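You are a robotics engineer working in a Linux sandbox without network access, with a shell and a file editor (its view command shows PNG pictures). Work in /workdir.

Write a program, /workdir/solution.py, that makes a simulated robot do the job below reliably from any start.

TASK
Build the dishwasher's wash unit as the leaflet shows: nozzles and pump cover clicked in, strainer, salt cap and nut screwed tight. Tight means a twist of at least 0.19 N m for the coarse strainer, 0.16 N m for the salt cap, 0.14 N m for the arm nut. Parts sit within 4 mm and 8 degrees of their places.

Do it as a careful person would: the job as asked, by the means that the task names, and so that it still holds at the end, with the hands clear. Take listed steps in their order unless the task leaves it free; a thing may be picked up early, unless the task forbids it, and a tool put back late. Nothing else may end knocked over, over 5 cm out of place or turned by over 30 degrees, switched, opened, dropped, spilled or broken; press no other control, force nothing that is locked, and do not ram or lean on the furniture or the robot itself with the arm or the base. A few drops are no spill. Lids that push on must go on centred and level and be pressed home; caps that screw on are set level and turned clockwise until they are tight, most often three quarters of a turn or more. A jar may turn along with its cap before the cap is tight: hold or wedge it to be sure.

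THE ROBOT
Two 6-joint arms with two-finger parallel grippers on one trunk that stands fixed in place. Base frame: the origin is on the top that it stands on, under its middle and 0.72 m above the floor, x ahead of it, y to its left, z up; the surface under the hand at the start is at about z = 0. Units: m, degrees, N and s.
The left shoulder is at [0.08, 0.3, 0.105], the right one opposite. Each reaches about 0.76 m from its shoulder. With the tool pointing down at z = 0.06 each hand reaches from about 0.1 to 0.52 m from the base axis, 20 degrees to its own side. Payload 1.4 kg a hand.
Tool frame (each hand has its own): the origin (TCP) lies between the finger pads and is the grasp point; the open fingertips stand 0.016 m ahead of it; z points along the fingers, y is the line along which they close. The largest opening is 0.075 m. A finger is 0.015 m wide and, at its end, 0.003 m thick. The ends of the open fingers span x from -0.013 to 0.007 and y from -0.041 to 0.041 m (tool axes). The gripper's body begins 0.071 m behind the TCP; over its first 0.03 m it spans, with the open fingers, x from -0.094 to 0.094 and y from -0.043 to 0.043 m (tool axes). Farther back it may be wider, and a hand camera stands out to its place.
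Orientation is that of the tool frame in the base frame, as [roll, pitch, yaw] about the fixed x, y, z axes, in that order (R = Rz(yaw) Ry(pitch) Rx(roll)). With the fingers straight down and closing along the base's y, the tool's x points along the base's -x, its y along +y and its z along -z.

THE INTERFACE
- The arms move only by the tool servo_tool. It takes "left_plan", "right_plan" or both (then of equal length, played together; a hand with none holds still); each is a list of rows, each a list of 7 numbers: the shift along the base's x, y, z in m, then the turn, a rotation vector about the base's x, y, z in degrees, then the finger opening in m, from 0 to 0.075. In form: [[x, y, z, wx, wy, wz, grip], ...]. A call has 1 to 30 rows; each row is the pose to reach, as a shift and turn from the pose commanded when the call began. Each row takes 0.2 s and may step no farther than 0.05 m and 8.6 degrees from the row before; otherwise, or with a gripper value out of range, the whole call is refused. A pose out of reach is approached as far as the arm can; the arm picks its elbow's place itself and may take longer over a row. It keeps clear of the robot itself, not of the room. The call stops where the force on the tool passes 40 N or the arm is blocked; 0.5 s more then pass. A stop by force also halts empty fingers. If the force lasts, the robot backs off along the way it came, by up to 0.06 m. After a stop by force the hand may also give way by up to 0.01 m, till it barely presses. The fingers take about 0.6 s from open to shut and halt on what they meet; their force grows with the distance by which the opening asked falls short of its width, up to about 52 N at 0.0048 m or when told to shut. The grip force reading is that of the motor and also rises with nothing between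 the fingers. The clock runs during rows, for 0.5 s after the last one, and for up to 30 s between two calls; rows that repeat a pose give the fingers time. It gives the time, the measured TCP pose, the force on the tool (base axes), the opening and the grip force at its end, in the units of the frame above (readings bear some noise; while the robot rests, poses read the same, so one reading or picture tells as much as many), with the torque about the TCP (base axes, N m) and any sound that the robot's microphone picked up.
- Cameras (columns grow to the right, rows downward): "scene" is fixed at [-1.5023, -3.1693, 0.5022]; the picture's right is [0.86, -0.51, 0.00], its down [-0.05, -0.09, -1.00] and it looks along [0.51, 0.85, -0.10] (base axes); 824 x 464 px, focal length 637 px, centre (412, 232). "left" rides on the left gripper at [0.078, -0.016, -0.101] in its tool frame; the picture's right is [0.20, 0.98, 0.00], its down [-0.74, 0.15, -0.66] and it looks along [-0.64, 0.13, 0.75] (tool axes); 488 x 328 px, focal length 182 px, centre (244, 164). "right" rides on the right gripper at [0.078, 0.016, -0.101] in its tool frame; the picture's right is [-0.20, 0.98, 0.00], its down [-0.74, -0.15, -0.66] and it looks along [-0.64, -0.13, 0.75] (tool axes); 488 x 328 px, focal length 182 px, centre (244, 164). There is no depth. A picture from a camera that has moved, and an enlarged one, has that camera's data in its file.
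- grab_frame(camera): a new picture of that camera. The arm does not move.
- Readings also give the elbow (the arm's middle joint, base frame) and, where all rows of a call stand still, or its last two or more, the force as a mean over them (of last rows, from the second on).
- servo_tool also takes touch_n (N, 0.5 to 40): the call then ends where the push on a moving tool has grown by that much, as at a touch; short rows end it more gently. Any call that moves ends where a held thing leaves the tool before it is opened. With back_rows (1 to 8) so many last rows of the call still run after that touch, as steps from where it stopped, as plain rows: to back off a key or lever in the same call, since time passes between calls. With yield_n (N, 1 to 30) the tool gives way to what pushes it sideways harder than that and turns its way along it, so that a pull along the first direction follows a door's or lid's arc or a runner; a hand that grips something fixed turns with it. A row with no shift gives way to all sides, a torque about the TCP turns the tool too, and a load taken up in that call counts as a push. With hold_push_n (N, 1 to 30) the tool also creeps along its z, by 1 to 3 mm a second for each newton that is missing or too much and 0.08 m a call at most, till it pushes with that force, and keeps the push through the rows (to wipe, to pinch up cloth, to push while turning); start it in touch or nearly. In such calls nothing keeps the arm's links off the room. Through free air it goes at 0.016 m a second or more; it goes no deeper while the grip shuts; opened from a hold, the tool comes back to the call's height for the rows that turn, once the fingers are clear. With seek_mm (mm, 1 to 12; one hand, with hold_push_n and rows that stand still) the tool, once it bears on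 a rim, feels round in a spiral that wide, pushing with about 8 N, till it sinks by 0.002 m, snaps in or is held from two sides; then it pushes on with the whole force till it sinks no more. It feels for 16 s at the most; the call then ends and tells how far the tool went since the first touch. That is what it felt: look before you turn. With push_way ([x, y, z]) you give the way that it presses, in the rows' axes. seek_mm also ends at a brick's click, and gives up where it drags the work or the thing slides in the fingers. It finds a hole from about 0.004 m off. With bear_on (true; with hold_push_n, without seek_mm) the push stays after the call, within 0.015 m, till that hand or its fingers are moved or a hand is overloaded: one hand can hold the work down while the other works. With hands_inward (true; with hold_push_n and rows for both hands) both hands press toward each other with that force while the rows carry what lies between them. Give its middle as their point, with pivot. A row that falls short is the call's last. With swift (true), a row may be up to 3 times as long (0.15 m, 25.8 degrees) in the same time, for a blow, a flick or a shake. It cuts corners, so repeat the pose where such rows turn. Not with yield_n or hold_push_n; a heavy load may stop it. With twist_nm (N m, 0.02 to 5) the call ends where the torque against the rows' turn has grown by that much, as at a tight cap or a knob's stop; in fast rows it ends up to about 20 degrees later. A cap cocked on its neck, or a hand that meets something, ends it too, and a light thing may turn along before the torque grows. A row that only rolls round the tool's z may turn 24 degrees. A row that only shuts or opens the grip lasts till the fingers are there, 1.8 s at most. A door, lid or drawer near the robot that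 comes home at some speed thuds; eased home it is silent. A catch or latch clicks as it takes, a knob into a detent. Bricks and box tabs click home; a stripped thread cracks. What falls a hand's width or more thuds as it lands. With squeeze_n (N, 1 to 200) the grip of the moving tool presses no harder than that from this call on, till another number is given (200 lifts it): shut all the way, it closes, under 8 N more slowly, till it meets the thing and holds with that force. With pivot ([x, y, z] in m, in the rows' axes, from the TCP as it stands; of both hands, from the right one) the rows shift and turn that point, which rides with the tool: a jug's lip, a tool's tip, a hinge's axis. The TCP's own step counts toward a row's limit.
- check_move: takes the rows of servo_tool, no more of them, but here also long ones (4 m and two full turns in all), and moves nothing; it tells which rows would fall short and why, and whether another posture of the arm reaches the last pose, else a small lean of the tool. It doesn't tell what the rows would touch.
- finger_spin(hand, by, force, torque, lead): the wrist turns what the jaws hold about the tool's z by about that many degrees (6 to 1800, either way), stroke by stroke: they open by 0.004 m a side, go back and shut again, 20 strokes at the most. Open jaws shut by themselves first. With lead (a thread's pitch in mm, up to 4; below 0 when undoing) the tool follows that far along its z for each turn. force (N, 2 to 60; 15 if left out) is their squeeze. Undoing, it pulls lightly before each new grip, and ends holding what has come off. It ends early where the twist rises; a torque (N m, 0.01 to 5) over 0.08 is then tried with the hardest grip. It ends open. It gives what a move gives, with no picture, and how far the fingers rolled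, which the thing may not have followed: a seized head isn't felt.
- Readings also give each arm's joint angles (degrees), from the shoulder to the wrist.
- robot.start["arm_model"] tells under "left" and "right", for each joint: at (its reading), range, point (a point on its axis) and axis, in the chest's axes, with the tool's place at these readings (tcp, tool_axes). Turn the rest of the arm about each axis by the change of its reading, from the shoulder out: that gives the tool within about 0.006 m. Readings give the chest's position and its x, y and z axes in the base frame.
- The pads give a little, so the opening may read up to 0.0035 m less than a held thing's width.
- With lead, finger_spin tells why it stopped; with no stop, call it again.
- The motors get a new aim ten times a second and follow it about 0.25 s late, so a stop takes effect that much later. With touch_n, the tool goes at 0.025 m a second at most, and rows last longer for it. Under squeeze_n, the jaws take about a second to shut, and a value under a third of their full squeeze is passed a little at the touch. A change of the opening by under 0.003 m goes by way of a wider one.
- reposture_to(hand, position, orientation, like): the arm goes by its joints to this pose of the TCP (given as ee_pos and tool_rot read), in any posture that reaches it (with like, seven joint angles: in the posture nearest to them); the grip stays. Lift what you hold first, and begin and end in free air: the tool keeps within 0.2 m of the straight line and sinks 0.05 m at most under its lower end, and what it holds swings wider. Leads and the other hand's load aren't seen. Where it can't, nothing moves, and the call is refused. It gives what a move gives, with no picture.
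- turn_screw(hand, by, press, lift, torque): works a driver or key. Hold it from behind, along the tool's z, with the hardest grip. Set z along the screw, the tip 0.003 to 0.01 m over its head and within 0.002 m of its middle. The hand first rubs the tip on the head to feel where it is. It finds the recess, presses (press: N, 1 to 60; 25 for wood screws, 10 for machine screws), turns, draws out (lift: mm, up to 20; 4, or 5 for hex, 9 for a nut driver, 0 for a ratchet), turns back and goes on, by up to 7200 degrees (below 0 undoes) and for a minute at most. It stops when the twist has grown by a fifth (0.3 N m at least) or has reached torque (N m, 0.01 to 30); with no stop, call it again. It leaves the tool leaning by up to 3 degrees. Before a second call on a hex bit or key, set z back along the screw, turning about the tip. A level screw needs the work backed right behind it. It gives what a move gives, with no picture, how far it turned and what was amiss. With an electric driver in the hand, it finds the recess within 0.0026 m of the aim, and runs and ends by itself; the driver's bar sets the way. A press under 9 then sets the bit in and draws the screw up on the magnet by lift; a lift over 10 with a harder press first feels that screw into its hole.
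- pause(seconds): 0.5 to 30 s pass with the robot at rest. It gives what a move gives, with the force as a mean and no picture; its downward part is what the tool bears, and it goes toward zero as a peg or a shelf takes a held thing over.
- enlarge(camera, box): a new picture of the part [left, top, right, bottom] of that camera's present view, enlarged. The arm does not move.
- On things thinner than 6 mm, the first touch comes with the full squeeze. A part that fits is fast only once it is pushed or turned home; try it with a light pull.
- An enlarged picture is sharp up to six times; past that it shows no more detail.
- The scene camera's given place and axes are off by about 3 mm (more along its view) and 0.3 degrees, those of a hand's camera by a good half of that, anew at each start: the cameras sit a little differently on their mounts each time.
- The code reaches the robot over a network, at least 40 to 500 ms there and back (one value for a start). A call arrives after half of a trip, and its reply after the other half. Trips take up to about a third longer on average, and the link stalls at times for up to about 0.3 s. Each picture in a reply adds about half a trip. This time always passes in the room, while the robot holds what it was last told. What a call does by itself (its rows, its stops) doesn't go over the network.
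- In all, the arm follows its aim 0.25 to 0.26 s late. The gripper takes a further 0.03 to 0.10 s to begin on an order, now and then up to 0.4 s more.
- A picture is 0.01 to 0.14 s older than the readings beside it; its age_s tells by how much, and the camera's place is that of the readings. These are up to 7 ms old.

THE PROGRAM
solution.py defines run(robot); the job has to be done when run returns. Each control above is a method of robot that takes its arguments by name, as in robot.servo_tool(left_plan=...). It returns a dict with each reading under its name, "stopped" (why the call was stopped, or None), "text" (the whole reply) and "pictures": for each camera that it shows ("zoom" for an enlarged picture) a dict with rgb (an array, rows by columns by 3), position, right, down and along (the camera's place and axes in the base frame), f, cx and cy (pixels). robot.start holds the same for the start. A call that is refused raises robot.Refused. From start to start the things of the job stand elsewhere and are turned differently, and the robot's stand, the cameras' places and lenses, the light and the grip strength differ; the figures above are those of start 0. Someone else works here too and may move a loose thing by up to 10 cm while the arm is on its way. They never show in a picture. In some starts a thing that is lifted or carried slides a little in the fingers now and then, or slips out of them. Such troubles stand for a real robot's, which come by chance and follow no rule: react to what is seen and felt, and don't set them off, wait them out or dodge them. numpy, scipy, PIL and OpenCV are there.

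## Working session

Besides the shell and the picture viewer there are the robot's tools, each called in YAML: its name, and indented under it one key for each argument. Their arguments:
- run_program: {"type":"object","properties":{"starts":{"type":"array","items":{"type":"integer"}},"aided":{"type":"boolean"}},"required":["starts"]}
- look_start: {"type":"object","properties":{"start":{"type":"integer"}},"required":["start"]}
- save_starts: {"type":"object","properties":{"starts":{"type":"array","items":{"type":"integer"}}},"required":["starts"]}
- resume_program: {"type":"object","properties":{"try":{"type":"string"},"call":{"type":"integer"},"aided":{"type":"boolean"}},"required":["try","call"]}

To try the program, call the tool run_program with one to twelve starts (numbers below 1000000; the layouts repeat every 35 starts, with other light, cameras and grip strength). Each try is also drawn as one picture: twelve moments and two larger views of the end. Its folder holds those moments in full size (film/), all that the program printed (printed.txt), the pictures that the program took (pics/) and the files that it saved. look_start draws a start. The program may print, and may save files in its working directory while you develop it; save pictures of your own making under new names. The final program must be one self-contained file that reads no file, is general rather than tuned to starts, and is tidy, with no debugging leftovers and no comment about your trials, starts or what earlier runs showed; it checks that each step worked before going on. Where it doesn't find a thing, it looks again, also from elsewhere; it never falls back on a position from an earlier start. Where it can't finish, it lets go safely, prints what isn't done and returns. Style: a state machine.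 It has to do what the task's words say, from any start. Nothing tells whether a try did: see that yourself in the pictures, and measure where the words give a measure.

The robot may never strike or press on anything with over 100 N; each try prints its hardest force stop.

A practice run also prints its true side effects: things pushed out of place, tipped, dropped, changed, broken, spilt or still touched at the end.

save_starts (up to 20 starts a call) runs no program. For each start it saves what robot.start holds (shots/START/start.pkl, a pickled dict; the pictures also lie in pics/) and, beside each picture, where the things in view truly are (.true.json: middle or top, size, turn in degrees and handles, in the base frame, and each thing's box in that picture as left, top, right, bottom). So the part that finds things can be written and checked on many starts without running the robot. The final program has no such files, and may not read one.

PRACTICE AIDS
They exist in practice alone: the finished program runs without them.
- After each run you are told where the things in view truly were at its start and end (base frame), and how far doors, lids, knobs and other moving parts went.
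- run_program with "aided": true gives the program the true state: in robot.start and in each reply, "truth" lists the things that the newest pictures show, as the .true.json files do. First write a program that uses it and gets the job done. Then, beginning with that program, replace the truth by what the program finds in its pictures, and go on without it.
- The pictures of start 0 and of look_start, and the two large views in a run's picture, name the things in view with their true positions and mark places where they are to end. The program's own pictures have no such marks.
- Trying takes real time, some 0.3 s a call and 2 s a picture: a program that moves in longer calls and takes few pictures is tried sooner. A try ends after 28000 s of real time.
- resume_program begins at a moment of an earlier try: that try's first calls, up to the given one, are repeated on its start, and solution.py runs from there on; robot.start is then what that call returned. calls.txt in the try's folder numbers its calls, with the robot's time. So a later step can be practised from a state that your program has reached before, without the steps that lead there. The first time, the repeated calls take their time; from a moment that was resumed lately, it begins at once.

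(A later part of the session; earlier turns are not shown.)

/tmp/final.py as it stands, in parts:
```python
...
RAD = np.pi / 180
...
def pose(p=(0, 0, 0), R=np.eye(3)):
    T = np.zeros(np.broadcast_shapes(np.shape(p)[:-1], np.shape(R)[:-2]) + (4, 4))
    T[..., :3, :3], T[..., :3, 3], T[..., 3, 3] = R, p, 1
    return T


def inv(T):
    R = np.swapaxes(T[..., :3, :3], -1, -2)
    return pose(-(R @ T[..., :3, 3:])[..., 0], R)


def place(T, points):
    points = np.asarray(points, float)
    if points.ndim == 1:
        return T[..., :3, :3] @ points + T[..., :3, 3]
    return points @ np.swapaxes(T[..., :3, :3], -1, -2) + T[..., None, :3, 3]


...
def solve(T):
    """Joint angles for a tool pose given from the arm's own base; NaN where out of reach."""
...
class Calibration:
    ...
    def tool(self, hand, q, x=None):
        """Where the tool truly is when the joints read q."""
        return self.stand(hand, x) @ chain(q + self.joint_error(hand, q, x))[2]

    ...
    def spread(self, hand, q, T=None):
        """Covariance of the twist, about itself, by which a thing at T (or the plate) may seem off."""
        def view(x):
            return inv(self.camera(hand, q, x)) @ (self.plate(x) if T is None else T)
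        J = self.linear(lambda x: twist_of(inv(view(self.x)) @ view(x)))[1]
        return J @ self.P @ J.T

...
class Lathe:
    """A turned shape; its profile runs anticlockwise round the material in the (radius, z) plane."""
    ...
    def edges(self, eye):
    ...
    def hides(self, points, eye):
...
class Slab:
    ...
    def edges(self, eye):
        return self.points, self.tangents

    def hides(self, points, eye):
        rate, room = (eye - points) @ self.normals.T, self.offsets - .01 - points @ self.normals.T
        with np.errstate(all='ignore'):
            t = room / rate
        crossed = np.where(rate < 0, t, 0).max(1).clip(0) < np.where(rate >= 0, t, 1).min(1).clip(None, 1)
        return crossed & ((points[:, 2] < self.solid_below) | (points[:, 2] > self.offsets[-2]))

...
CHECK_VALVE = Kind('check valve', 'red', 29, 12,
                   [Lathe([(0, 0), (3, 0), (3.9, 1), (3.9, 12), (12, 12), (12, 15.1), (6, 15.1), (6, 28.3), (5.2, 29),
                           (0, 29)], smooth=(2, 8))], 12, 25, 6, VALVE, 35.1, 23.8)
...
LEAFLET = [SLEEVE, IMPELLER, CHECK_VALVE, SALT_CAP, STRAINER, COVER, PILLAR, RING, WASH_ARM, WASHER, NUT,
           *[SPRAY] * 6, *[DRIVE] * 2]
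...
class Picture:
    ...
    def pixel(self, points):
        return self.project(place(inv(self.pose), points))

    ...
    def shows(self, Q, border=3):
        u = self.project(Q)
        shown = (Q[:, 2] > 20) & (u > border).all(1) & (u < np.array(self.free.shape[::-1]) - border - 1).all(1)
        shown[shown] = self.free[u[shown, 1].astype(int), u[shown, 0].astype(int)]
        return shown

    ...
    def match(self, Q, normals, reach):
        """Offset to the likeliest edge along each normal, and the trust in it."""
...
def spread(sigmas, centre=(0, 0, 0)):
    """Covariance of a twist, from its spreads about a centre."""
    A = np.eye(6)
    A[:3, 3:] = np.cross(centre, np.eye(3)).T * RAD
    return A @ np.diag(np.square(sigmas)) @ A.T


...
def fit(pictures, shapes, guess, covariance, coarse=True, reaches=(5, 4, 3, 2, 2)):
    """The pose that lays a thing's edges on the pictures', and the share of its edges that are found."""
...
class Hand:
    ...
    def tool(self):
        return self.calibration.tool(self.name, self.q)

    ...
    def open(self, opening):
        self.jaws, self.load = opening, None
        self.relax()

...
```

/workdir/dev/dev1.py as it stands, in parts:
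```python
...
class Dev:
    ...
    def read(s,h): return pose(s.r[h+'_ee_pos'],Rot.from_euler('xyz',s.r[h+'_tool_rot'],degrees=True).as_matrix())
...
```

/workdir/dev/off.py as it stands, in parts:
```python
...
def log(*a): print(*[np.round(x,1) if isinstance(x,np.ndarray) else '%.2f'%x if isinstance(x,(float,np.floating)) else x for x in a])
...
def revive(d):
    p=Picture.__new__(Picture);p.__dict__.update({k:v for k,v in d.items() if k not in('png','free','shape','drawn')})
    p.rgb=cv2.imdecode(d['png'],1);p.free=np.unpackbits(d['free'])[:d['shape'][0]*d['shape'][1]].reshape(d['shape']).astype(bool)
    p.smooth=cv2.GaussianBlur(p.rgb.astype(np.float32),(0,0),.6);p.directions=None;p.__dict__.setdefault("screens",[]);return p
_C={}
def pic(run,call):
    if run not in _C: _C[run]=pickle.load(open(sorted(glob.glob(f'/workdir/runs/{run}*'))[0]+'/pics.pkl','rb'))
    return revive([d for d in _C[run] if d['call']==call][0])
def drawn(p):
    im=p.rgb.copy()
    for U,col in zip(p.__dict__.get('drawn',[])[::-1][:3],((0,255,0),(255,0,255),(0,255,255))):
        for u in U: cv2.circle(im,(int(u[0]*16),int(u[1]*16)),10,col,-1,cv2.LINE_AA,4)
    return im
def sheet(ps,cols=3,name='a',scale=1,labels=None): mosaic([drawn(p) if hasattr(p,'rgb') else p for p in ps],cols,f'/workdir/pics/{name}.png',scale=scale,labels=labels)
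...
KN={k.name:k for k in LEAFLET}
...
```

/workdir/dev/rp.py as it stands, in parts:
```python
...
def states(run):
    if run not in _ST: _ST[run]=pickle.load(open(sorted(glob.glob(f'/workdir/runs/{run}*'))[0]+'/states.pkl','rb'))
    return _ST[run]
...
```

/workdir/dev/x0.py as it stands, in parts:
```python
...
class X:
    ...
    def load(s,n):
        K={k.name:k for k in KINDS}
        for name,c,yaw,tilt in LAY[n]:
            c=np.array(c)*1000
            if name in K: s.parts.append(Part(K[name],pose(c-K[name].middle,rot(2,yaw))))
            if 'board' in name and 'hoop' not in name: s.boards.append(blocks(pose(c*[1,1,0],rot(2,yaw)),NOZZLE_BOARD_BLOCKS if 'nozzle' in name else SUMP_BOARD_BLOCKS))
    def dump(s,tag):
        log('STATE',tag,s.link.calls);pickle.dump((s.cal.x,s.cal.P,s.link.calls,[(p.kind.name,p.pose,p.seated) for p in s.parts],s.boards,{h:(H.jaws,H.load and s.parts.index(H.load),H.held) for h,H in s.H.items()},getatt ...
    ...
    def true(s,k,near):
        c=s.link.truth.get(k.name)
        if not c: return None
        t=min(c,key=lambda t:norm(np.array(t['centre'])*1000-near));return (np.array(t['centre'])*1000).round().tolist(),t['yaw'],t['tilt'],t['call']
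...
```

View /workdir/pics/a.png

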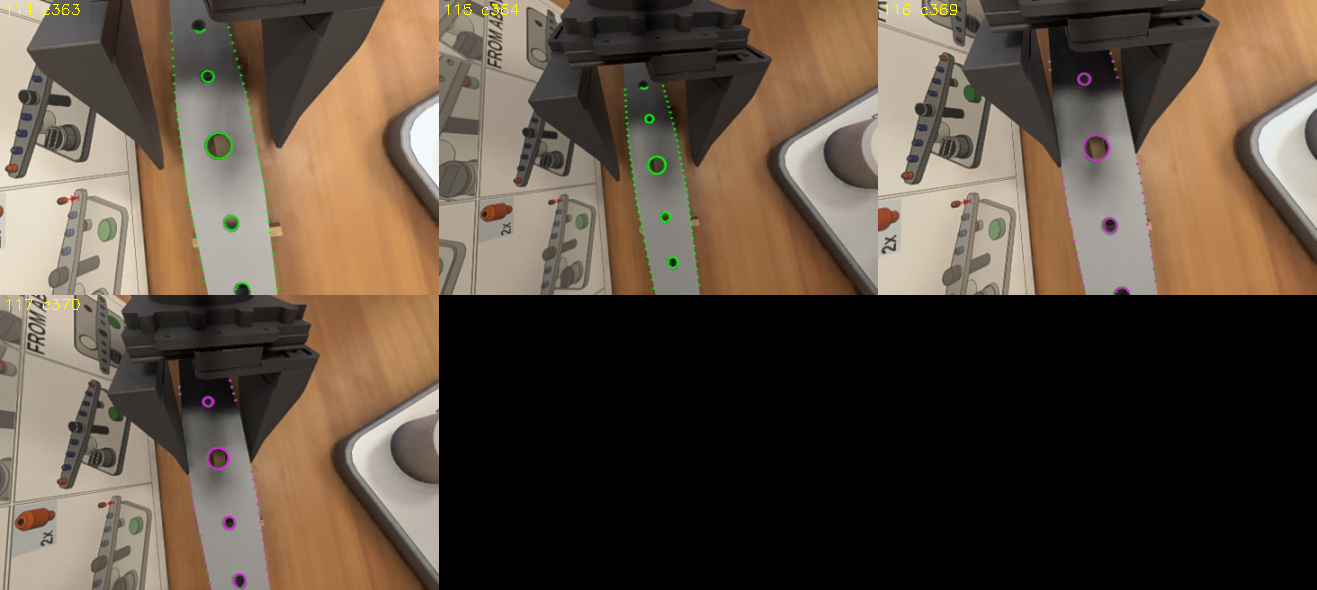

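```bash
cd /workdir; W=200 dev/lg 042_start2 820 910 "settle|sight |== (LINE_UP|INSERT|NEXT|PLAN)|plate 0|seat 0" | cut -c1-210 | tail -45; grep -A8 "plan wash" runs/04*/log.txt | grep shut | awk '{print $3}' | tr '\n' ' '
```

```text
883|1204 close [0.5 0.8 0.5] F -0.70
884|1206 shut 30.50 41.10
886|1207 held 0.92 0.92 [-0.2 -0.1  0.7 -0.3 -0.1  0. ]
886|1207 == CARRY
887|1207 carry cost 5.1 heading 90.00 0.00
891|1214 held 0.91 0.90 [ 0.1  0.  -0.1 -0.3 -0.1 -0. ]
895|1218 near [-0.2 -0.1] 124.54 F 0.50
896|1219 lower 117 [-0.1 -0.4] 118.19 F -0.30 
897|1221 lower 109.30 [-0.1 -0.3] 113.12 F 3.10 
898|1222 == RELEASE
900|1224 == CHECK
903|1224 check thrust washer 0.82 [0.  0.4 2. ] tilt 0.6 TRUE [310.  67. 108.] y120 t0
903|1224 plan arm nut right cost 3.2 lean 40 hole 0 rest None at [ 579.6 -376.3   15.8]
903|1224 == APPROACH
905|1229  # servo_tool  right hand out of reach, approached as far as the arm can: row 14 (row 14: the arm can't take that pose from this posture; short by 0.044 m and 6.0 degrees)
905|1229 TROUBLE APPROACH enlarge was refused: -9223372036854775808 is not a number from 0 to 488
905|1229 == RECOVER
905|1229 TROUBLE RECOVER a pose is out of reach
905|1229 == RECOVER
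905|1229 TROUBLE RECOVER a pose is out of reach
905|1229 == RECOVER
905|1229 TROUBLE RECOVER a pose is out of reach
905|1229 == RECOVER
905|1229 TROUBLE RECOVER a pose is out of reach
905|1229 == RECOVER
905|1229 TROUBLE RECOVER a pose is out of reach
905|1229 == RECOVER
905|1229 TROUBLE RECOVER a pose is out of reach
905|1229 == RECOVER
905|1229 TROUBLE RECOVER a pose is out of reach
905|1229 == RECOVER
905|1229 TROUBLE RECOVER a pose is out of reach
905|1229 == RECOVER
905|1229 TROUBLE RECOVER a pose is out of reach
905|1229 == RECOVER
905|1229 TROUBLE RECOVER a pose is out of reach
905|1229 == RECOVER
905|1229 TROUBLE RECOVER a pose is out of reach
905|1229 == RECOVER
905|1229 TROUBLE RECOVER a pose is out of reach
905|1229 == RECOVER
905|1229 TROUBLE RECOVER a pose is out of reach
905|1229 == RECOVER
905|1229 == GIVE_UP
905|1229 == PARK
47.70 47.60 47.60 43.50 47.60 47.80 47.80 47.70 47.80 47.60 47.70 47.60 49.30 50.00 47.60 47.70 47.90 47.80 47.80 47.40 
```

```bash
cd /workdir; W=200 dev/lg 042_start32 120 245 "settle|sight |== (LINE_UP|INSERT|NEXT|PLAN|APPROACH|GRIP|CARRY|RECOVER)|plate 0|seat 0" | cut -c1-170 | tail -70
```

```text
120|226 lower 31 [-0.1  0.4] 27.42 F -0.40 wiggled
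121|227 lower 20.40 [-0.   0.5] 22.92 F 0.60 
122|228 == RELEASE
124|231 == CHECK
127|231 check pump impeller 0.72 [ 0.2 -0.3 -0.5] tilt 0.2 TRUE [388.  -5.  36.] y138 t0
127|231 plan check valve right cost 0.4 lean 25 hole 0 rest None at [353.  106.7  14.9]
130|240 recheck 0.00 [0.4 1.2 0.5] tilt 0 TRUE [351. 106.  15.] y138 t0 old
130|240 TROUBLE the check valve is not where it was 0.00
130|240 == LOCATE
136|249 inspect check valve [294.1  95.7  18.5] check valve 0.41 [293.8 101.1  10.6] 113.67
138|253 inspect check valve [294.1  95.7  18.5] check valve 0.43 [295.4  99.2  11.4] 108.90
138|253 plan check valve left cost 10.0 lean 120 hole 0 rest [373.5 282.4  20.8] at [297.4  95.   16. ]
142|278 recheck 0.50 [-2.   4.5 -4.9] tilt 113 TRUE [293.  99.  11.] y58 t113
145|283 close [-0.2  0.1  0.1] F 1.70
146|284 shut 10.50 37.40
148|286 held 0.43 0.62 [-1.1  0.7 -2.7  1.3 -9.8  0. ]
148|286 == SET_DOWN
151|291 held 0.52 0.52 [ 0.1  0.1  0.1 -0.4 -0.1  0. ]
155|297 set down [ 0.5  0.1 -1.3] F 4.80
158|301 plan check valve right cost 5.6 lean -45 hole 0 rest None at [372.4 267.7  19.1]
162|316 recheck 0.46 [-2.3 -2.2 -0. ] tilt 114 TRUE [369. 264.  19.] y-39 t113
162|316 plan check valve left cost 10.8 lean -105 hole 0 rest [381.1 256.8  20.8] at [370.1 265.4  19.1]
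166|336 recheck 0.36 [ 1.1  0.4 -3. ] tilt 115 TRUE [369. 264.  19.] y-39 t113
169|341   strain left [-0.9  2.1 -8.5] 0.64 F [-0.2  0.   6. ]
170|342   strain left [ -0.8   2.5 -11.8] 1.06 F [ 0.2 -0.1  8.7]
171|343   strain left [ -0.7   3.  -15. ] 1.39 F [-0.9  1.3  9.1]
171|343 close [-0.2 -0.5  3.2] F 9.10
172|344   strain left [  0.7   2.5 -15.1] 1.35 F [-1.7  1.6  7.9]
172|344 shut 22.40 39.40
172|344 TROUBLE GRIP the fingers missed the check valve
175|348 plan check valve left cost 14.9 lean 112 hole 0 rest [308.9 298.5  20.8] at [371.3 265.8  16.1]
179|370 recheck 0.42 [-1.5 -3.4  2.2] tilt 111 TRUE [366. 262.  19.] y-36 t113
182|374 close [ 0.6 -0.4 -0. ] F 2.30
183|376 shut 10.40 37.60
185|378 held 0.67 0.67 [-0.   0.7  0.7 -0.7  1.5  0. ]
185|378 == SET_DOWN
188|380 held 0.64 0.64 [ 0.1  0.   0.1 -0.1  0.   0. ]
192|386 set down [ 0.8 -0.7 -1.1] F 6.00
195|390 plan check valve right cost 8.9 lean -45 hole 0 rest None at [308.8 283.4  19.1]
199|404 recheck 0.42 [-2.7 -4.2 -0.1] tilt 112 TRUE [305. 280.  19.] y-35 t113
199|404 plan check valve left cost 10.0 lean 98 hole 0 rest [373.5 282.4  20.8] at [306.1 279.3  19. ]
203|423 recheck 0.37 [ 1.7 -0.5 -5. ] tilt 109 TRUE [305. 280.  19.] y-35 t113
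206|428   strain left [ -1.   -0.5 -12.6] 0.84 F [-0.2 -1.9 10.3]
207|429   strain left [ -1.5  -1.2 -17.9] 1.30 F [-2.3 -2.9 15.3]
208|430   strain left [ -1.8  -1.4 -23. ] 2.02 F [-2.1 -3.8 17.1]
208|430 close [0.2 0.2 5.1] F 17.10
208|430 TROUBLE GRIP the fingers met something on their way down
209|432 plan check valve left cost 14.3 lean -120 hole 0 rest [373.5 282.4  20.8] at [307.8 278.8  14. ]
212|447 recheck 0.45 [-0.5  2.5  2.4] tilt 113 TRUE [305. 280.  19.] y-35 t113
216|453 close [ 0.9 -0.5  2.3] F 2.60
217|454 shut 22.60 39.00
217|454 TROUBLE GRIP the fingers missed the check valve
220|458 plan check valve left cost 14.3 lean 128 hole 0 rest [373.5 282.4  20.8] at [307.3 281.3  16.4]
223|474 recheck 0.45 [ 0.2 -2.1  1.7] tilt 113 TRUE [304. 280.  19.] y-35 t113
225|477 close [0.1 0.3 0.3] F 2.20
226|478 shut 10.70 37.50
228|480 held 0.26 0.66 [ -1.1   0.6  -4.1  -2.2 -12.5   0. ]
228|480 == SET_DOWN
231|483 held 0.61 0.61 [-0.  0.  0.  0. -0.  0.]
234|488   strain left [-0.7 -1.1 -8. ] 0.19 F [0.1 0.1 5.9]
234|488 set down [ 0.8  0.1 -1.2] F 5.90
237|492 plan check valve right cost 5.7 lean -45 hole 0 rest None at [372.7 268.5  19.1]
241|504 recheck 0.40 [-2.2 -3.5 -0.2] tilt 111 TRUE [370. 265.  19.] y-37 t113
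241|504 == GIVE_UP
241|504 == PARK
```

```bash
cd /workdir; X="settle|sight |== |plate 0"; W=200 dev/lg 042_start22 124 182 "$X" | cut -c1-150; echo; W=200 dev/lg 042_start19 136 156 "$X" | cut -c1-150; echo;  W=200 dev/lg 042_start12 124 235 "settle|== |plate 0" | cut -c1-150
```

```text
125|185 seat 0.82 [-0.2  0.4 -0. ] yaw 0.0
126|185 check pump impeller 0.67 [-0.1 -0.3 -0.4] tilt 0.3 TRUE [392.  85.  36.] y144 t0
126|185 plan check valve left cost 0.3 lean 25 hole 0 rest None at [408.  356.4  22.7]
129|192 recheck 0.56 [ 1.3 -1.5 -0.8] tilt 0 TRUE [411. 355.  23.] y-41 t0
132|195 close [-0.6  0.2 -1. ] F 0.60
133|196 shut 22.20 40.40
133|196 TROUBLE GRIP the fingers missed the check valve
136|199 plan check valve left cost 0.4 lean 25 hole 0 rest None at [409.3 354.9  21.9]
139|205 recheck 0.61 [ 0.9  1.5 -0.9] tilt 0 TRUE [411. 355.  23.] y-41 t0
141|208 close [0.2 0.4 0.7] F 1.80
142|209 shut 22.10 38.60
142|209 TROUBLE GRIP the fingers missed the check valve
145|212 plan check valve left cost 0.7 lean -15 hole 0 rest None at [410.1 356.4  21. ]
148|216 recheck 0.84 [-0.4 -1.3 -0.8] tilt 0 TRUE [412. 354.  23.] y-32 t0
151|220 close [-0.6 -0.6 -0.4] F 0.10
152|221 shut 22.40 39.00
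152|221 TROUBLE GRIP the fingers missed the check valve
155|224 plan check valve left cost 0.9 lean 20 hole 0 rest None at [409.7 355.1  20.2]
159|235 recheck 0.53 [-1.2 -2.7  2.4] tilt 0 TRUE [411. 354.  23.] y-32 t0
162|238 close [-0.1 -0.6  0.3] F 1.10
163|239 shut 10.50 36.30
165|240 held 0.63 0.67 [ 0.  -0.  -0.7 -0.3 -0.6 -0. ]
166|240 carry cost 0.4 heading 52.50 15.00
169|244 seat 0.86 [0.1 0.1 0.4] yaw 0.0
170|244 held 0.66 0.67 [ 0.2 -0.  -0.1  0.1 -0.5  0. ]
174|249 near [0.1 0.3] 36.28 F -0.60
175|250 lower 29.10 [2.  0.2] 33.68 F 0.90 
176|255 lower 29.10 [ 1.6 -0.5] 33.48 F 2.60 wiggled
177|256 BACK OFF check valve 1 48.49 -0.70
179|256 seat 0.86 [-0.8 -0.8  0. ] yaw 0.0
180|256 held 0.72 0.64 [ 0.   0.  -0.  -0.2  0.6 -0. ]
182|259 near [-0.2 -0.1] 36.86 F 0.20

136|232 check pump impeller 0.68 [-0.1 -0.5 -1. ] tilt 1.0 TRUE [ 287. -111.   36.] y-107 t0
136|232 plan check valve right cost 0.2 lean 20 hole 0 rest None at [426.9 -41.4  14.9]
139|240 recheck 0.57 [ 1.5 -3.7 -1.3] tilt 0 TRUE [436. -43.  15.] y-121 t0
143|246 close [-0.5 -0.2 -0.1] F 0.70
144|247 shut 22.70 42.20
144|247 TROUBLE GRIP the fingers missed the check valve
147|250 plan check valve left cost 0.3 lean 25 hole 0 rest None at [428.3 -45.   13.6]
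151|261 recheck 0.56 [-3.6  2.7 -1.7] tilt 0 TRUE [434. -41.  15.] y-120 t0
155|266 close [-0.3  0.6 -0.2] F 0.60
156|267 shut 10.80 38.80

126|195 recheck 0.64 [ 0.8 -2.3 -1.7] tilt 0 TRUE [432. 154.  23.] y1 t0
129|198 close [-0.4  0.1 -0.2] F -0.10
130|200 shut 10.60 37.60
132|201 held 0.54 0.59 [-3.  -0.6  2.5  0.4 -3.   0. ]
133|201 carry cost 3.5 heading 15.00 7.50
136|205 seat 0.86 [-0.3 -0.2  0.1] yaw 0.0
137|205 held 0.54 0.52 [-0.6 -0.1  0.3 -0.  -0.5  0. ]
137|205 sight [ 32.8 -74.3 -58.3]
141|209 near [0.1 0.7] 37.10 F -0.60
142|210   strain left [-1.1 -0.4 -9.4] 0.40 F [-0.2  1.   2.1]
142|210 lower 29.10 [ 0.2 -0.3] 35.91 F 2.10 
143|215   strain left [ -0.4  -0.5 -15.5] 1.05 F [-0.3  0.6  3.3]
143|215 lower 29.10 [-0.8 -0.4] 35.10 F 3.30 wiggled
144|216 BACK OFF check valve 1 50.49 -0.10
146|216 seat 0.86 [-1.3 -0.5 -0.4] yaw 0.0
147|216 held 0.50 0.52 [-0.7 -0.1  0.4  0.  -0.1  0. ]
147|216 sight [ 31.6 -72.3 -61.4]
149|220 near [-0.5  0.5] 38.40 F -1.10
150|221 lower 29.10 [ 0.2 -0.5] 36.15 F 3.80 
151|226   strain left [ -1.4  -1.1 -13.1] 0.81 F [-0.2  0.4  3.1]
151|226 lower 29.10 [0.7 0.2] 35.14 F 3.10 wiggled
152|227 BACK OFF check valve 2 49.02 -1.30
154|227 seat 0.69 [-1.   0.4 -0.1] yaw 0.0
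155|227 held 0.56 0.59 [-0.4 -0.1  0.2 -0.   0.   0. ]
155|227 sight [ 33.2 -72.9 -59.8]
156|229 near [0.6 0.3] 37.23 F -0.80
157|230 lower 29.10 [0.3 0. ] 37.09 F 2.40 
158|235   strain left [ -0.   -0.3 -15.5] 1.03 F [ 0.  -0.1  3.6]
158|235 lower 29.10 [-0.  -0.7] 36.96 F 3.60 wiggled
159|237 BACK OFF check valve 3 49.23 -1.00
161|237 seat 0.87 [ 0.1 -0.3 -0.5] yaw 0.0
162|237 held 0.54 0.56 [-0.1  0.   0.   0.   0.  -0. ]
162|237 sight [ 33.9 -72.3 -60.2]
164|239 near [-0.6 -0.1] 38.25 F 1.40
165|240   strain left [  1.4  -0.3 -10. ] 0.33 F [-0.1  0.3  3.1]
165|240 lower 29.10 [-0.3 -0.1] 37.60 F 3.10 
166|245   strain left [  1.6  -0.1 -18. ] 1.23 F [0.1 0.8 4.3]
166|245 lower 29.10 [-0.2 -0.9] 37.01 F 4.30 wiggled
167|247 BACK OFF check valve 4 50.53 -0.40
169|247 seat 0.86 [-0.3 -0.2 -0.1] yaw 0.0
170|247 held 0.56 0.59 [-0.2 -0.2  0.1  0.1  0.1  0. ]
170|247 sight [ 30.7 -73.2 -60.9]
173|250 near [-0.3  0.1] 37.88 F -1.60
174|252   strain left [ -0.9  -0.2 -10.5] 0.47 F [0.9 0.9 2.9]
174|252 lower 29.10 [-0.1 -0.1] 37.39 F 2.90 
175|257   strain left [ -0.9  -1.2 -17.5] 0.95 F [-0.5  1.9  5.6]
175|257 lower 29.10 [0.  0.5] 36.02 F 5.60 wiggled
176|258 BACK OFF check valve 5 49.14 -0.10
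178|258 seat 0.87 [-0.3 -0.3 -0.2] yaw 0.0
179|258 held 0.59 0.56 [-0.3 -0.   0.2 -0.   0.  -0. ]
179|258 sight [ 33.1 -73.2 -59.6]
182|262 near [-0.2  0. ] 38.69 F 2.40
183|263   strain left [ -1.   -0.1 -12.3] 1.00 F [0.1 0.5 0.8]
183|263 lower 29.10 [1.3 0.5] 37.82 F 0.80 
184|268   strain left [ -0.6   0.4 -20.4] 1.55 F [-0.6  0.6  4.5]
184|268 lower 29.10 [-0.3 -1. ] 37.08 F 4.50 wiggled
185|270 BACK OFF check valve 6 51.71 -0.60
187|270 seat 0.86 [-0.1 -0.2 -0.1] yaw 0.0
188|270 held 0.49 0.52 [ 0.2  0.1 -0.2 -0.1  0.1 -0. ]
188|270 sight [ 32.1 -71.3 -62.4]
189|272 near [0.1 0. ] 37.07 F -0.20
190|273   strain left [ 0.6  0.1 -8.4] 0.76 F [-2.   3.8  1.7]
190|273 lower 29.10 [-0.7 -0.7] 35.35 F 1.70 
191|278   strain left [  0.5  -0.2 -14.6] 1.02 F [0.  1.2 4.4]
191|278 lower 29.10 [-0.1 -0.1] 35.23 F 4.40 wiggled
192|279 BACK OFF check valve 7 48.81 0.00
195|283 held 0.52 0.51 [-0.2 -0.2  0.1  0.2  0.2  0. ]
198|287 set down [ 0.8 -0.7  2.8] F 5.60
201|290 plan check valve right cost 0.8 lean 35 hole 0 rest None at [373.  171.4  25.7]
205|299 recheck 0.59 [ 7.8 -0.8 -8.9] tilt 0 TRUE [379. 171.  23.] y27 t0
205|299 plan check valve right cost 0.8 lean 35 hole 0 rest None at [380.8 170.6  16.8]
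208|301 recheck 0.55 [ 0.6  0.1 -0.1] tilt 0 TRUE [379. 171.  23.] y27 t0
210|303 close [-0.7 -0.5  0.1] F -0.60
211|305 shut 10.50 37.40
213|306 held 0.42 0.48 [ -2.1   0.2   0.7   0.3 -11.6   0. ]
214|306 carry cost 0.3 heading 105.00 60.00
217|310 seat 0.86 [-0.  -0.1 -0.7] yaw 0.0
218|310 held 0.54 0.54 [-0.1 -0.1  0.2 -0.1  0.   0. ]
218|310 sight [ 71.   10.4 -69.7]
222|314 near [0.8 1.1] 38.76 F -1.00
223|315 lower 29.10 [0.7 0.5] 29.72 F -1.30 
224|316 lower 21.80 [ 0.7 -0.2] 23.67 F -0.20 
229|320 seat 0.85 [ 0.3 -0.1 -0.5] yaw 0.0
230|320 check check valve 0.63 [-0.1 -0.3 -1.3] tilt 0.7 TRUE [ 305. -221.   39.] y6 t0
230|320 plan salt cap right cost 1.2 lean 0 hole 0 rest None at [  43.4 -125.6   10.7]
233|327 recheck 0.58 [-3.1  1.9  0.5] tilt 0 TRUE [  41. -124.   11.] y-58 t0
235|329 close [0.8 0.2 0.5] F 0.90
```

```bash
cd /workdir; export OMP_NUM_THREADS=1; cat > /tmp/t2.py <<'E'
exec(open('/workdir/dev/off.py').read())
L=[('042_start22',129),('042_start22',139),('042_start22',148),('042_start22',165),('042_start19',139),('042_start12',126),('042_start12',132),('042_start12',162),('042_start12',213)]
sheet([pic(r,c) for r,c in L],3,'a',1,[r[4:]+' %d'%c for r,c in L])
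E
sed -i "s#sorted(glob.glob(f'/workdir/runs/{run}\*'))\[0\]#'/workdir/runs/'+run#" dev/off.py; python /tmp/t2.py
```

```text
(no output)
```

View /workdir/pics/a.png

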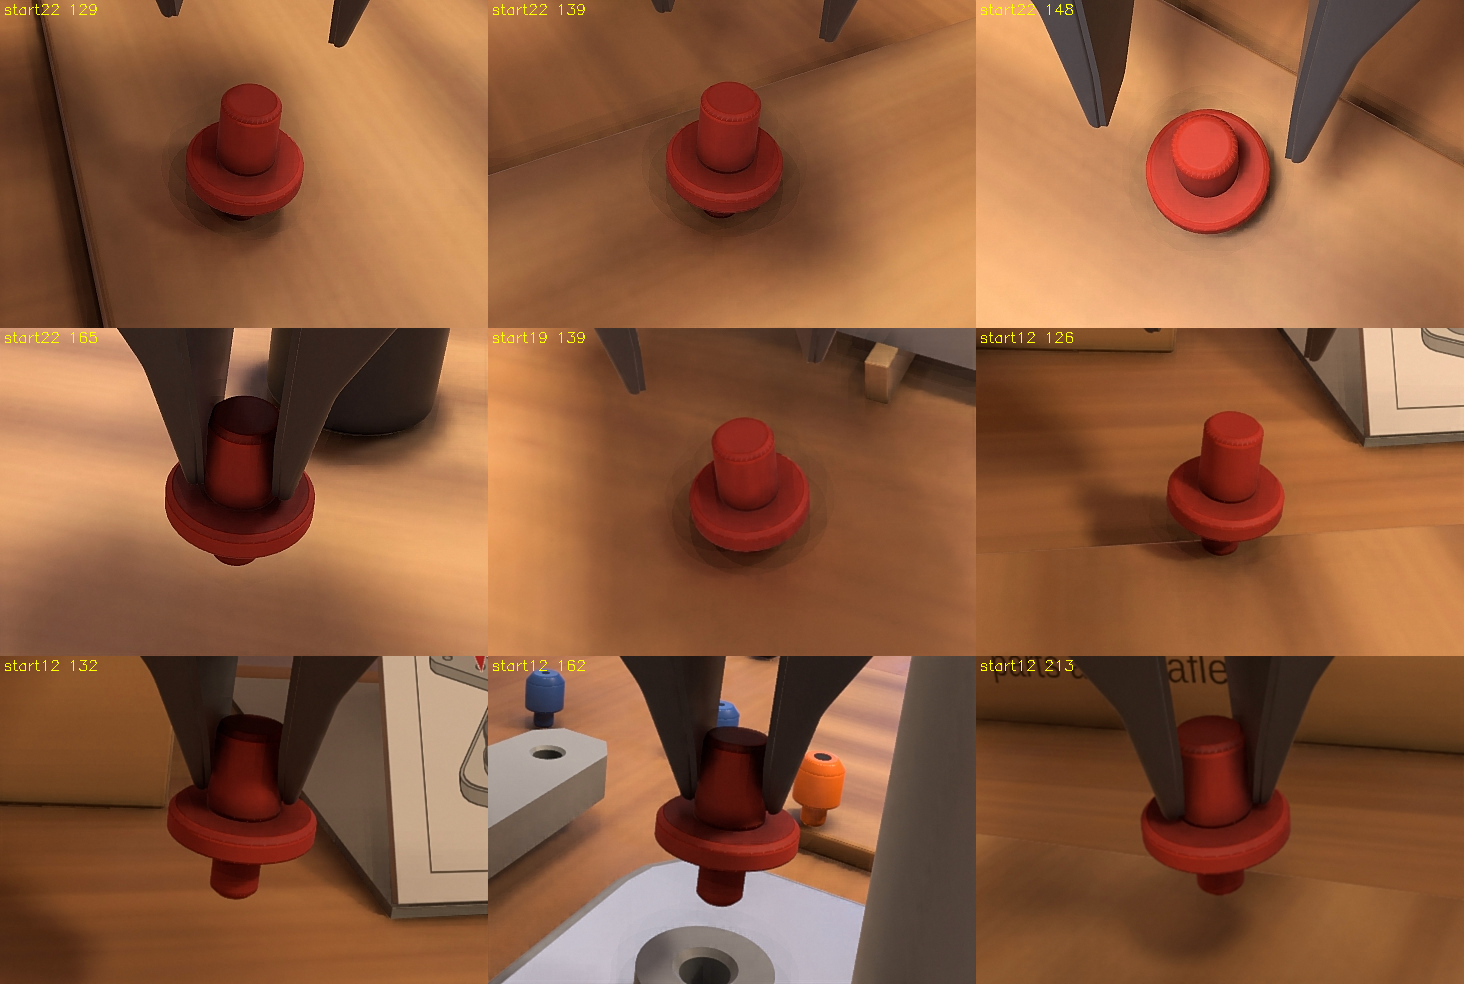

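```bash
cd /workdir; export OMP_NUM_THREADS=1; cat > /tmp/t3.py <<'E'
exec(open('/workdir/dev/off.py').read())
import re,os
out=[]
for d in sorted(glob.glob('/workdir/runs/04[02]_start*')):
    run=os.path.basename(d);S=pickle.load(open(d+'/states.pkl','rb'));L=open(d+'/log.txt').read().split('\n')
    for l in L:
        m=re.match(r'(\d+)\|\d+ (recheck|held) ',l)
        if not m: continue
        c=int(m[1]);s=[s for s in S if s[1]['calls']>=c][0][1]
        if len(s['built'])!=2: continue
        p=pic(run,c);H=s['hands'][s['hand']]
        if m[2]=='held':
            if H['held'] is None: continue
            T=p.tool@H['held']
        else:
            if s['task'][1] is None: continue
            T=s['loose'][s['task'][1]][1]
        p.rgb=None;out.append((run,c,m[2],T,[x for x in _C[run] if x['call']==c][0]))
    _C.clear()
pickle.dump(out,open('/tmp/valve.pkl','wb'));print(len(out))
E
python /tmp/t3.py; cat > /tmp/t4.py <<'E'
exec(open('/workdir/dev/off.py').read())
V=pickle.load(open('/tmp/valve.pkl','rb'));ims=[];lab=[]
for run,c,w,T,d in V:
    if (run[4:],c) in [('start22',129),('start22',148),('start22',165),('start12',162),('start32',142),('start32',185)]:
        p=revive(d);T,f=fit([p],CHECK_VALVE.shapes,T,spread((2,2,2,3,3,.1),CHECK_VALVE.middle))
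        u=p.pixel(place(T,CHECK_VALVE.middle)).astype(int);U=p.drawn[-1]
        im=cv2.resize(cv2.copyMakeBorder(p.rgb,110,110,110,110,0)[u[1]:u[1]+220,u[0]:u[0]+220],None,fx=2.2,fy=2.2,interpolation=cv2.INTER_CUBIC)
        im=np.clip(im*1.4,0,255).astype(np.uint8)
        for x in (U-u+110+.5)*2.2-.5: cv2.circle(im,(int(x[0]*16),int(x[1]*16)),16,(0,255,0),-1,cv2.LINE_AA,4)
        ims.append(im);lab.append('%s %d %.2f'%(run,c,f))
sheet(ims,3,'a',1,lab)
E
python /tmp/t4.py
```

```text
89
```

View /workdir/pics/a.png

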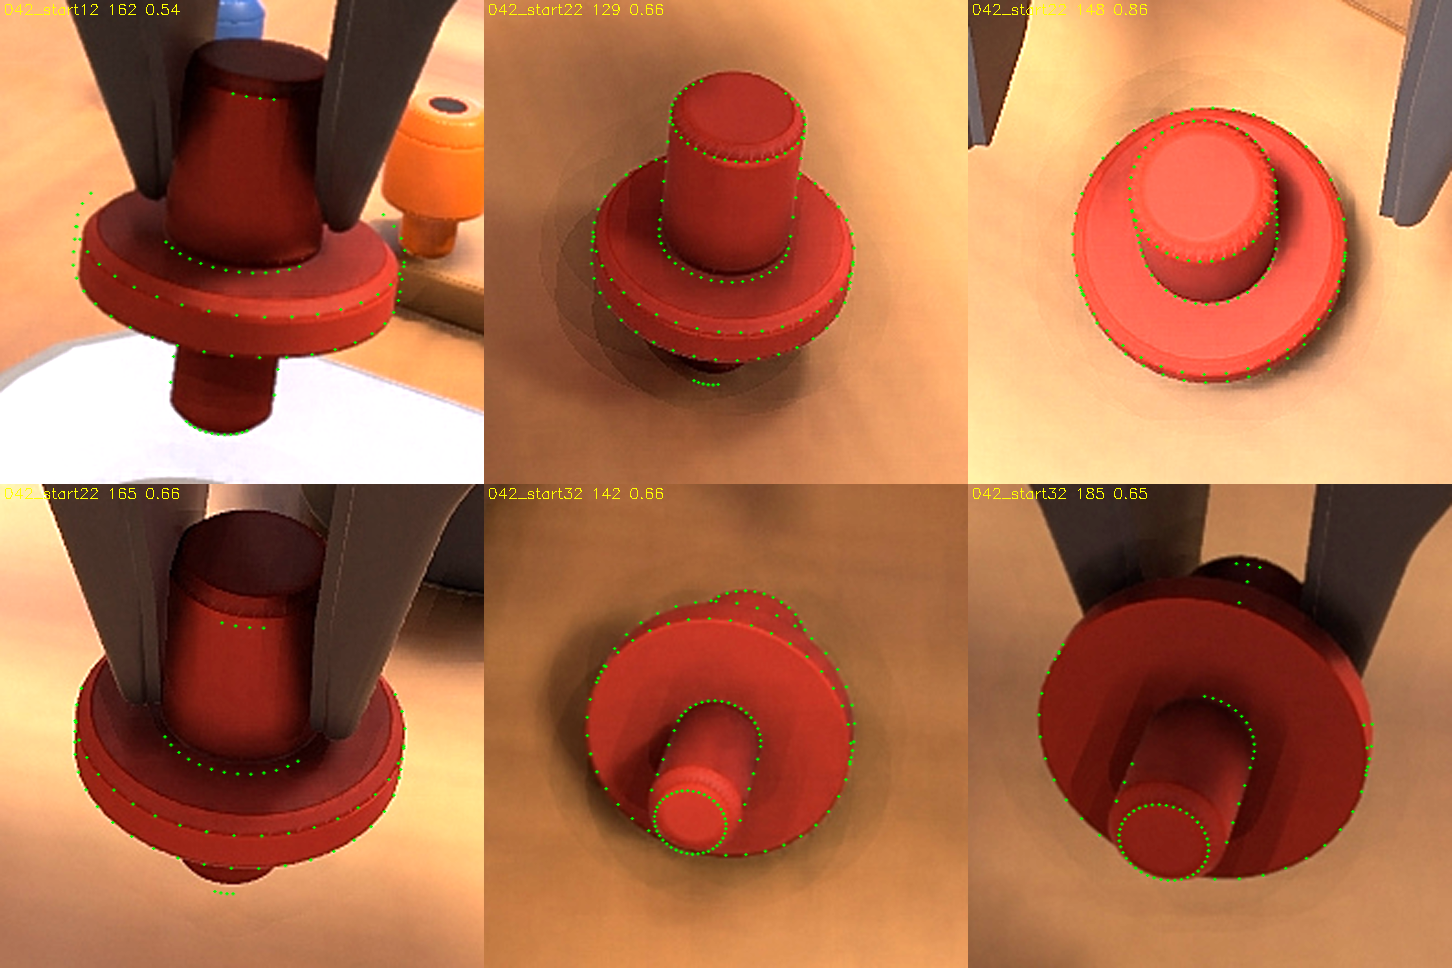

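```bash
cd /workdir; export OMP_NUM_THREADS=1; python - <<'E'
import json,glob
seen={}
for f in glob.glob('shots/*/pics/*.true.json'):
    J=json.load(open(f))
    for t in (J if isinstance(J,list) else J.get('things',J.get('truth',[]))):
        if t.get('tilt',0)<1: seen.setdefault(t['name'],t.get('size'))
print(seen)
E
ls dev; cat > dev/prof.py <<'E'
# joint fit of a profile's parameters and the poses: refine(make, p0, data[(picture,T,cov)])
def refine(make,p,data,its=5,sig=1.):
    p=np.array(p,float);p0=p.copy();Ts=[d[1] for d in data]
    for it in range(its):
        sh=make(p);A=np.eye(len(p))/sig**2;b=-(p-p0)/sig**2;F=[]
        for k,(pc,T0,cov) in enumerate(data):
            T,f=fit([pc],sh,Ts[k],cov,False,(5,4,3,2) if it<2 else (3,2));Ts[k]=T;F.append(f)
            if f<.4: continue
            view=inv(pc.pose)@T;eye=inv(view)[:3,3]
            E=lambda s:[np.vstack(a) for a in zip(*(x.edges(eye) for x in s))]
            pts,tan=E(sh);shown=pc.shows(place(view,pts))
            for s in sh: shown[shown]=~s.hides(pts[shown],eye)
            D=[]
            for i in range(len(p)):
                q=p.copy();q[i]+=1e-4;e=E(make(q))[0];D.append((e-pts)[shown]/1e-4 if len(e)==len(pts) else 0*pts[shown])
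            points,Q,normals=pc.edges(sh,T)
            g=np.c_[normals,-(normals*Q[:,:2]).sum(1)/Q[:,2]]*pc.f/Q[:,2:];g=g@pc.pose[:3,:3].T@T[:3,:3]
            J=np.c_[g,np.cross(points,g)*RAD];Jp=np.stack([(g*d).sum(1) for d in D],1);reach=5 if it<2 else 3
            r,w=pc.match(Q,normals,reach);w=w/(1+(r/(.4*reach))**2)
            H=np.linalg.inv(J.T@(J*w[:,None])+np.linalg.inv(cov+1e-8*np.eye(6)));B=Jp.T@(J*w[:,None])
            A+=Jp.T@(Jp*w[:,None])-B@H@B.T;b+=Jp.T@(w*r)-B@H@(J.T@(w*r))
        p=p+np.linalg.solve(A,b);print(it,'found %.3f'%np.mean(F),p.round(2),flush=True)
    return p,Ts
E
cat > /tmp/t4.py <<'E'
exec(open('/workdir/dev/off.py').read());exec(open('/workdir/dev/prof.py').read())
V=pickle.load(open('/tmp/valve.pkl','rb'))
def make(p):
    a0,rs,c0,z1,z2,R1,z3,rk,z4,rt,z5=p
    return [Lathe([(0,0),(a0,0),(rs,c0),(rs,z1),(12,z1),(12,z2),(R1,z3),(rk,z3),(rk,z4),(rt,z5),(0,z5)])]
p=[3,3.9,1,11,14,11,15,6,28,5,29];data=[]
for run,c,w,T,d in V:
    pc=revive(d);T,f=fit([pc],make(p),T,spread((2,2,2,3,3,.1),CHECK_VALVE.middle));data.append((pc,T,spread((3,3,3,5,5,.1),CHECK_VALVE.middle)))
p,Ts=refine(make,p,data,6)
E
python /tmp/t4.py
```

```text
{'sump plate': [0.27, 0.176, 0.123], 'arm pillar': [0.027, 0.027, 0.062], 'bearing ring': [0.033, 0.033, 0.008], 'wash arm': [0.36, 0.048, 0.014], 'thrust washer': [0.031, 0.031, 0.004], 'coarse strainer': [0.058, 0.058, 0.059], 'spray nozzle': [0.015, 0.015, 0.022], 'drive nozzle': [0.015, 0.015, 0.022], 'tall hoop': [0.006, 0.104, 0.109], 'cutlery holder': [0.054, 0.107, 0.085], 'low hoop': [0.006, 0.104, 0.076], 'arm rest': [0.126, 0.06, 0.012], 'mesh sleeve': [0.055, 0.055, 0.04], 'pump cover': [0.054, 0.054, 0.034], 'salt cap': [0.052, 0.052, 0.021], 'nozzle board': [0.19, 0.25, 0.02], 'sump board': [0.21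, 0.25, 0.024], 'pump impeller': [0.034, 0.033, 0.027], 'arm nut': [0.034, 0.034, 0.021], 'check valve': [0.024, 0.024, 0.029], 'wash unit leaflet': [0.42, 0.193, 0.265]}
G.pkl
arm0.py
bun.py
chk.pkl
dev1.py
dev2.py
dv.py
e1.py
e2.py
e3.py
e4.py
e5.py
e6.py
e7.py
e8.py
ed.py
f1.py
final.sh
fr.py
fr2.py
fr3.py
geo.py
hook.py
k1.py
k2.py
kin.py
lay.py
layouts.pkl
laytxt.py
lg
lib0.py
mk.sh
mos.py
mx.sh
off.py
oldcal0.pkl
oldcal1.pkl
p1.py
p2.py
p3.py
p4.py
p5.py
pl.pkl
pl.py
pl2.pkl
prof.py
rp.py
s1.py
s2.py
sim.py
t.py
t2.py
tab.py
tab2.py
v.py
vis0.py
x0.py
x1.py
xp.py
xq.py
0 found 0.727 [ 3.03  3.98  1.   10.95 13.99 11.08 14.96  6.02 27.94  5.08 29.  ]
1 found 0.735 [ 3.08  3.98  0.91 10.86 13.95 11.12 14.89  6.03 27.84  5.11 28.93]
2 found 0.742 [ 3.06  3.98  0.92 10.88 14.01 11.11 14.91  6.03 27.87  5.1  28.96]
3 found 0.746 [ 3.06  3.98  0.92 10.89 14.03 11.11 14.92  6.03 27.89  5.09 28.98]
4 found 0.748 [ 3.05  3.98  0.92 10.89 14.05 11.11 14.92  6.03 27.9   5.09 28.99]
5 found 0.748 [ 3.05  3.98  0.92 10.89 14.05 11.11 14.93  6.03 27.91  5.09 28.99]
```

```bash
cd /workdir; export OMP_NUM_THREADS=1; cat > /tmp/t3.py <<'E'
exec(open('/workdir/dev/off.py').read())
import re,os,collections
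out=collections.defaultdict(list)
for d in sorted(glob.glob('/workdir/runs/04[02]_start*')):
    run=os.path.basename(d);S=pickle.load(open(d+'/states.pkl','rb'));L=open(d+'/log.txt').read().split('\n');n=collections.Counter()
    for l in L:
        m=re.match(r'(\d+)\|\d+ (recheck|held) ([\d.]+)',l)
        if not m: continue
        c=int(m[1]);s=[s for s in S if s[1]['calls']>=c]
        if not s or len(s[0][1]['built'])>18: continue
        s=s[0][1];k=LEAFLET[len(s['built'])].name
        if k=='wash arm' or float(m[3])<.35: continue
        n[k,m[2]]+=1
        if n[k,m[2]]>(2 if 'nozzle' not in k else 4): continue
        p=pic(run,c);H=s['hands'][s['hand']]
        if m[2]=='held':
            if H['held'] is None: continue
            T=p.tool@H['held']
        else:
            if s['task'][1] is None: continue
            T=s['loose'][s['task'][1]][1]
        out[k].append((run,c,m[2],T,[x for x in _C[run] if x['call']==c][0],float(m[3])))
    _C.clear()
for k,v in out.items():
    pickle.dump(v,open('/tmp/k_%s.pkl'%k.replace(' ','_'),'wb'));print(k,len(v),*['%s %.2f'%(w,np.mean([x[5] for x in v if x[2]==w])) for w in('recheck','held')])
E
python /tmp/t3.py; cat > /tmp/t5.py <<'E'
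exec(open('/workdir/dev/off.py').read())
ims=[];lab=[]
for name in sys.argv[1:]:
  k=KN[name.replace('_',' ')];V=pickle.load(open('/tmp/k_%s.pkl'%name,'rb'))
  for run,c,w,T,d,f in [[v for v in V if v[2]=='recheck'][3],[v for v in V if v[2]=='held'][12]]:
        p=revive(d);T,f=fit([p],k.shapes,T,spread((2,2,2,3,3,.1),k.middle))
        u=p.pixel(place(T,k.middle)).astype(int);U=p.drawn[-1];h=int(np.abs(U-u).max()+12);z=245/h
        im=cv2.resize(cv2.copyMakeBorder(p.rgb,h,h,h,h,0)[u[1]:u[1]+2*h,u[0]:u[0]+2*h],(490,490),interpolation=cv2.INTER_CUBIC)
        im=(255*(im/255.)**.7).astype(np.uint8)
        for x in (U-u+h+.5)*z-.5: cv2.circle(im,(int(x[0]*16),int(x[1]*16)),18,(255,0,255),-1,cv2.LINE_AA,4)
        ims.append(im);lab.append('%s %d %.2f'%(run,c,f))
sheet(ims,4,'a',1,lab)
E
python /tmp/t5.py mesh_sleeve pump_impeller salt_cap coarse_strainer pump_cover arm_nut
```

```text
mesh sleeve 60 recheck 0.69 held 0.69
pump impeller 62 recheck 0.63 held 0.78
check valve 65 recheck 0.56 held 0.56
salt cap 57 recheck 0.63 held 0.74
coarse strainer 57 recheck 0.64 held 0.62
pump cover 57 recheck 0.73 held 0.81
arm pillar 57 recheck 0.72 held 0.83
bearing ring 59 recheck 0.76 held 0.72
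thrust washer 57 recheck 0.72 held 0.81
arm nut 51 recheck 0.69 held 0.64
spray nozzle 136 recheck 0.71 held 0.84
drive nozzle 92 recheck 0.64 held 0.86
```

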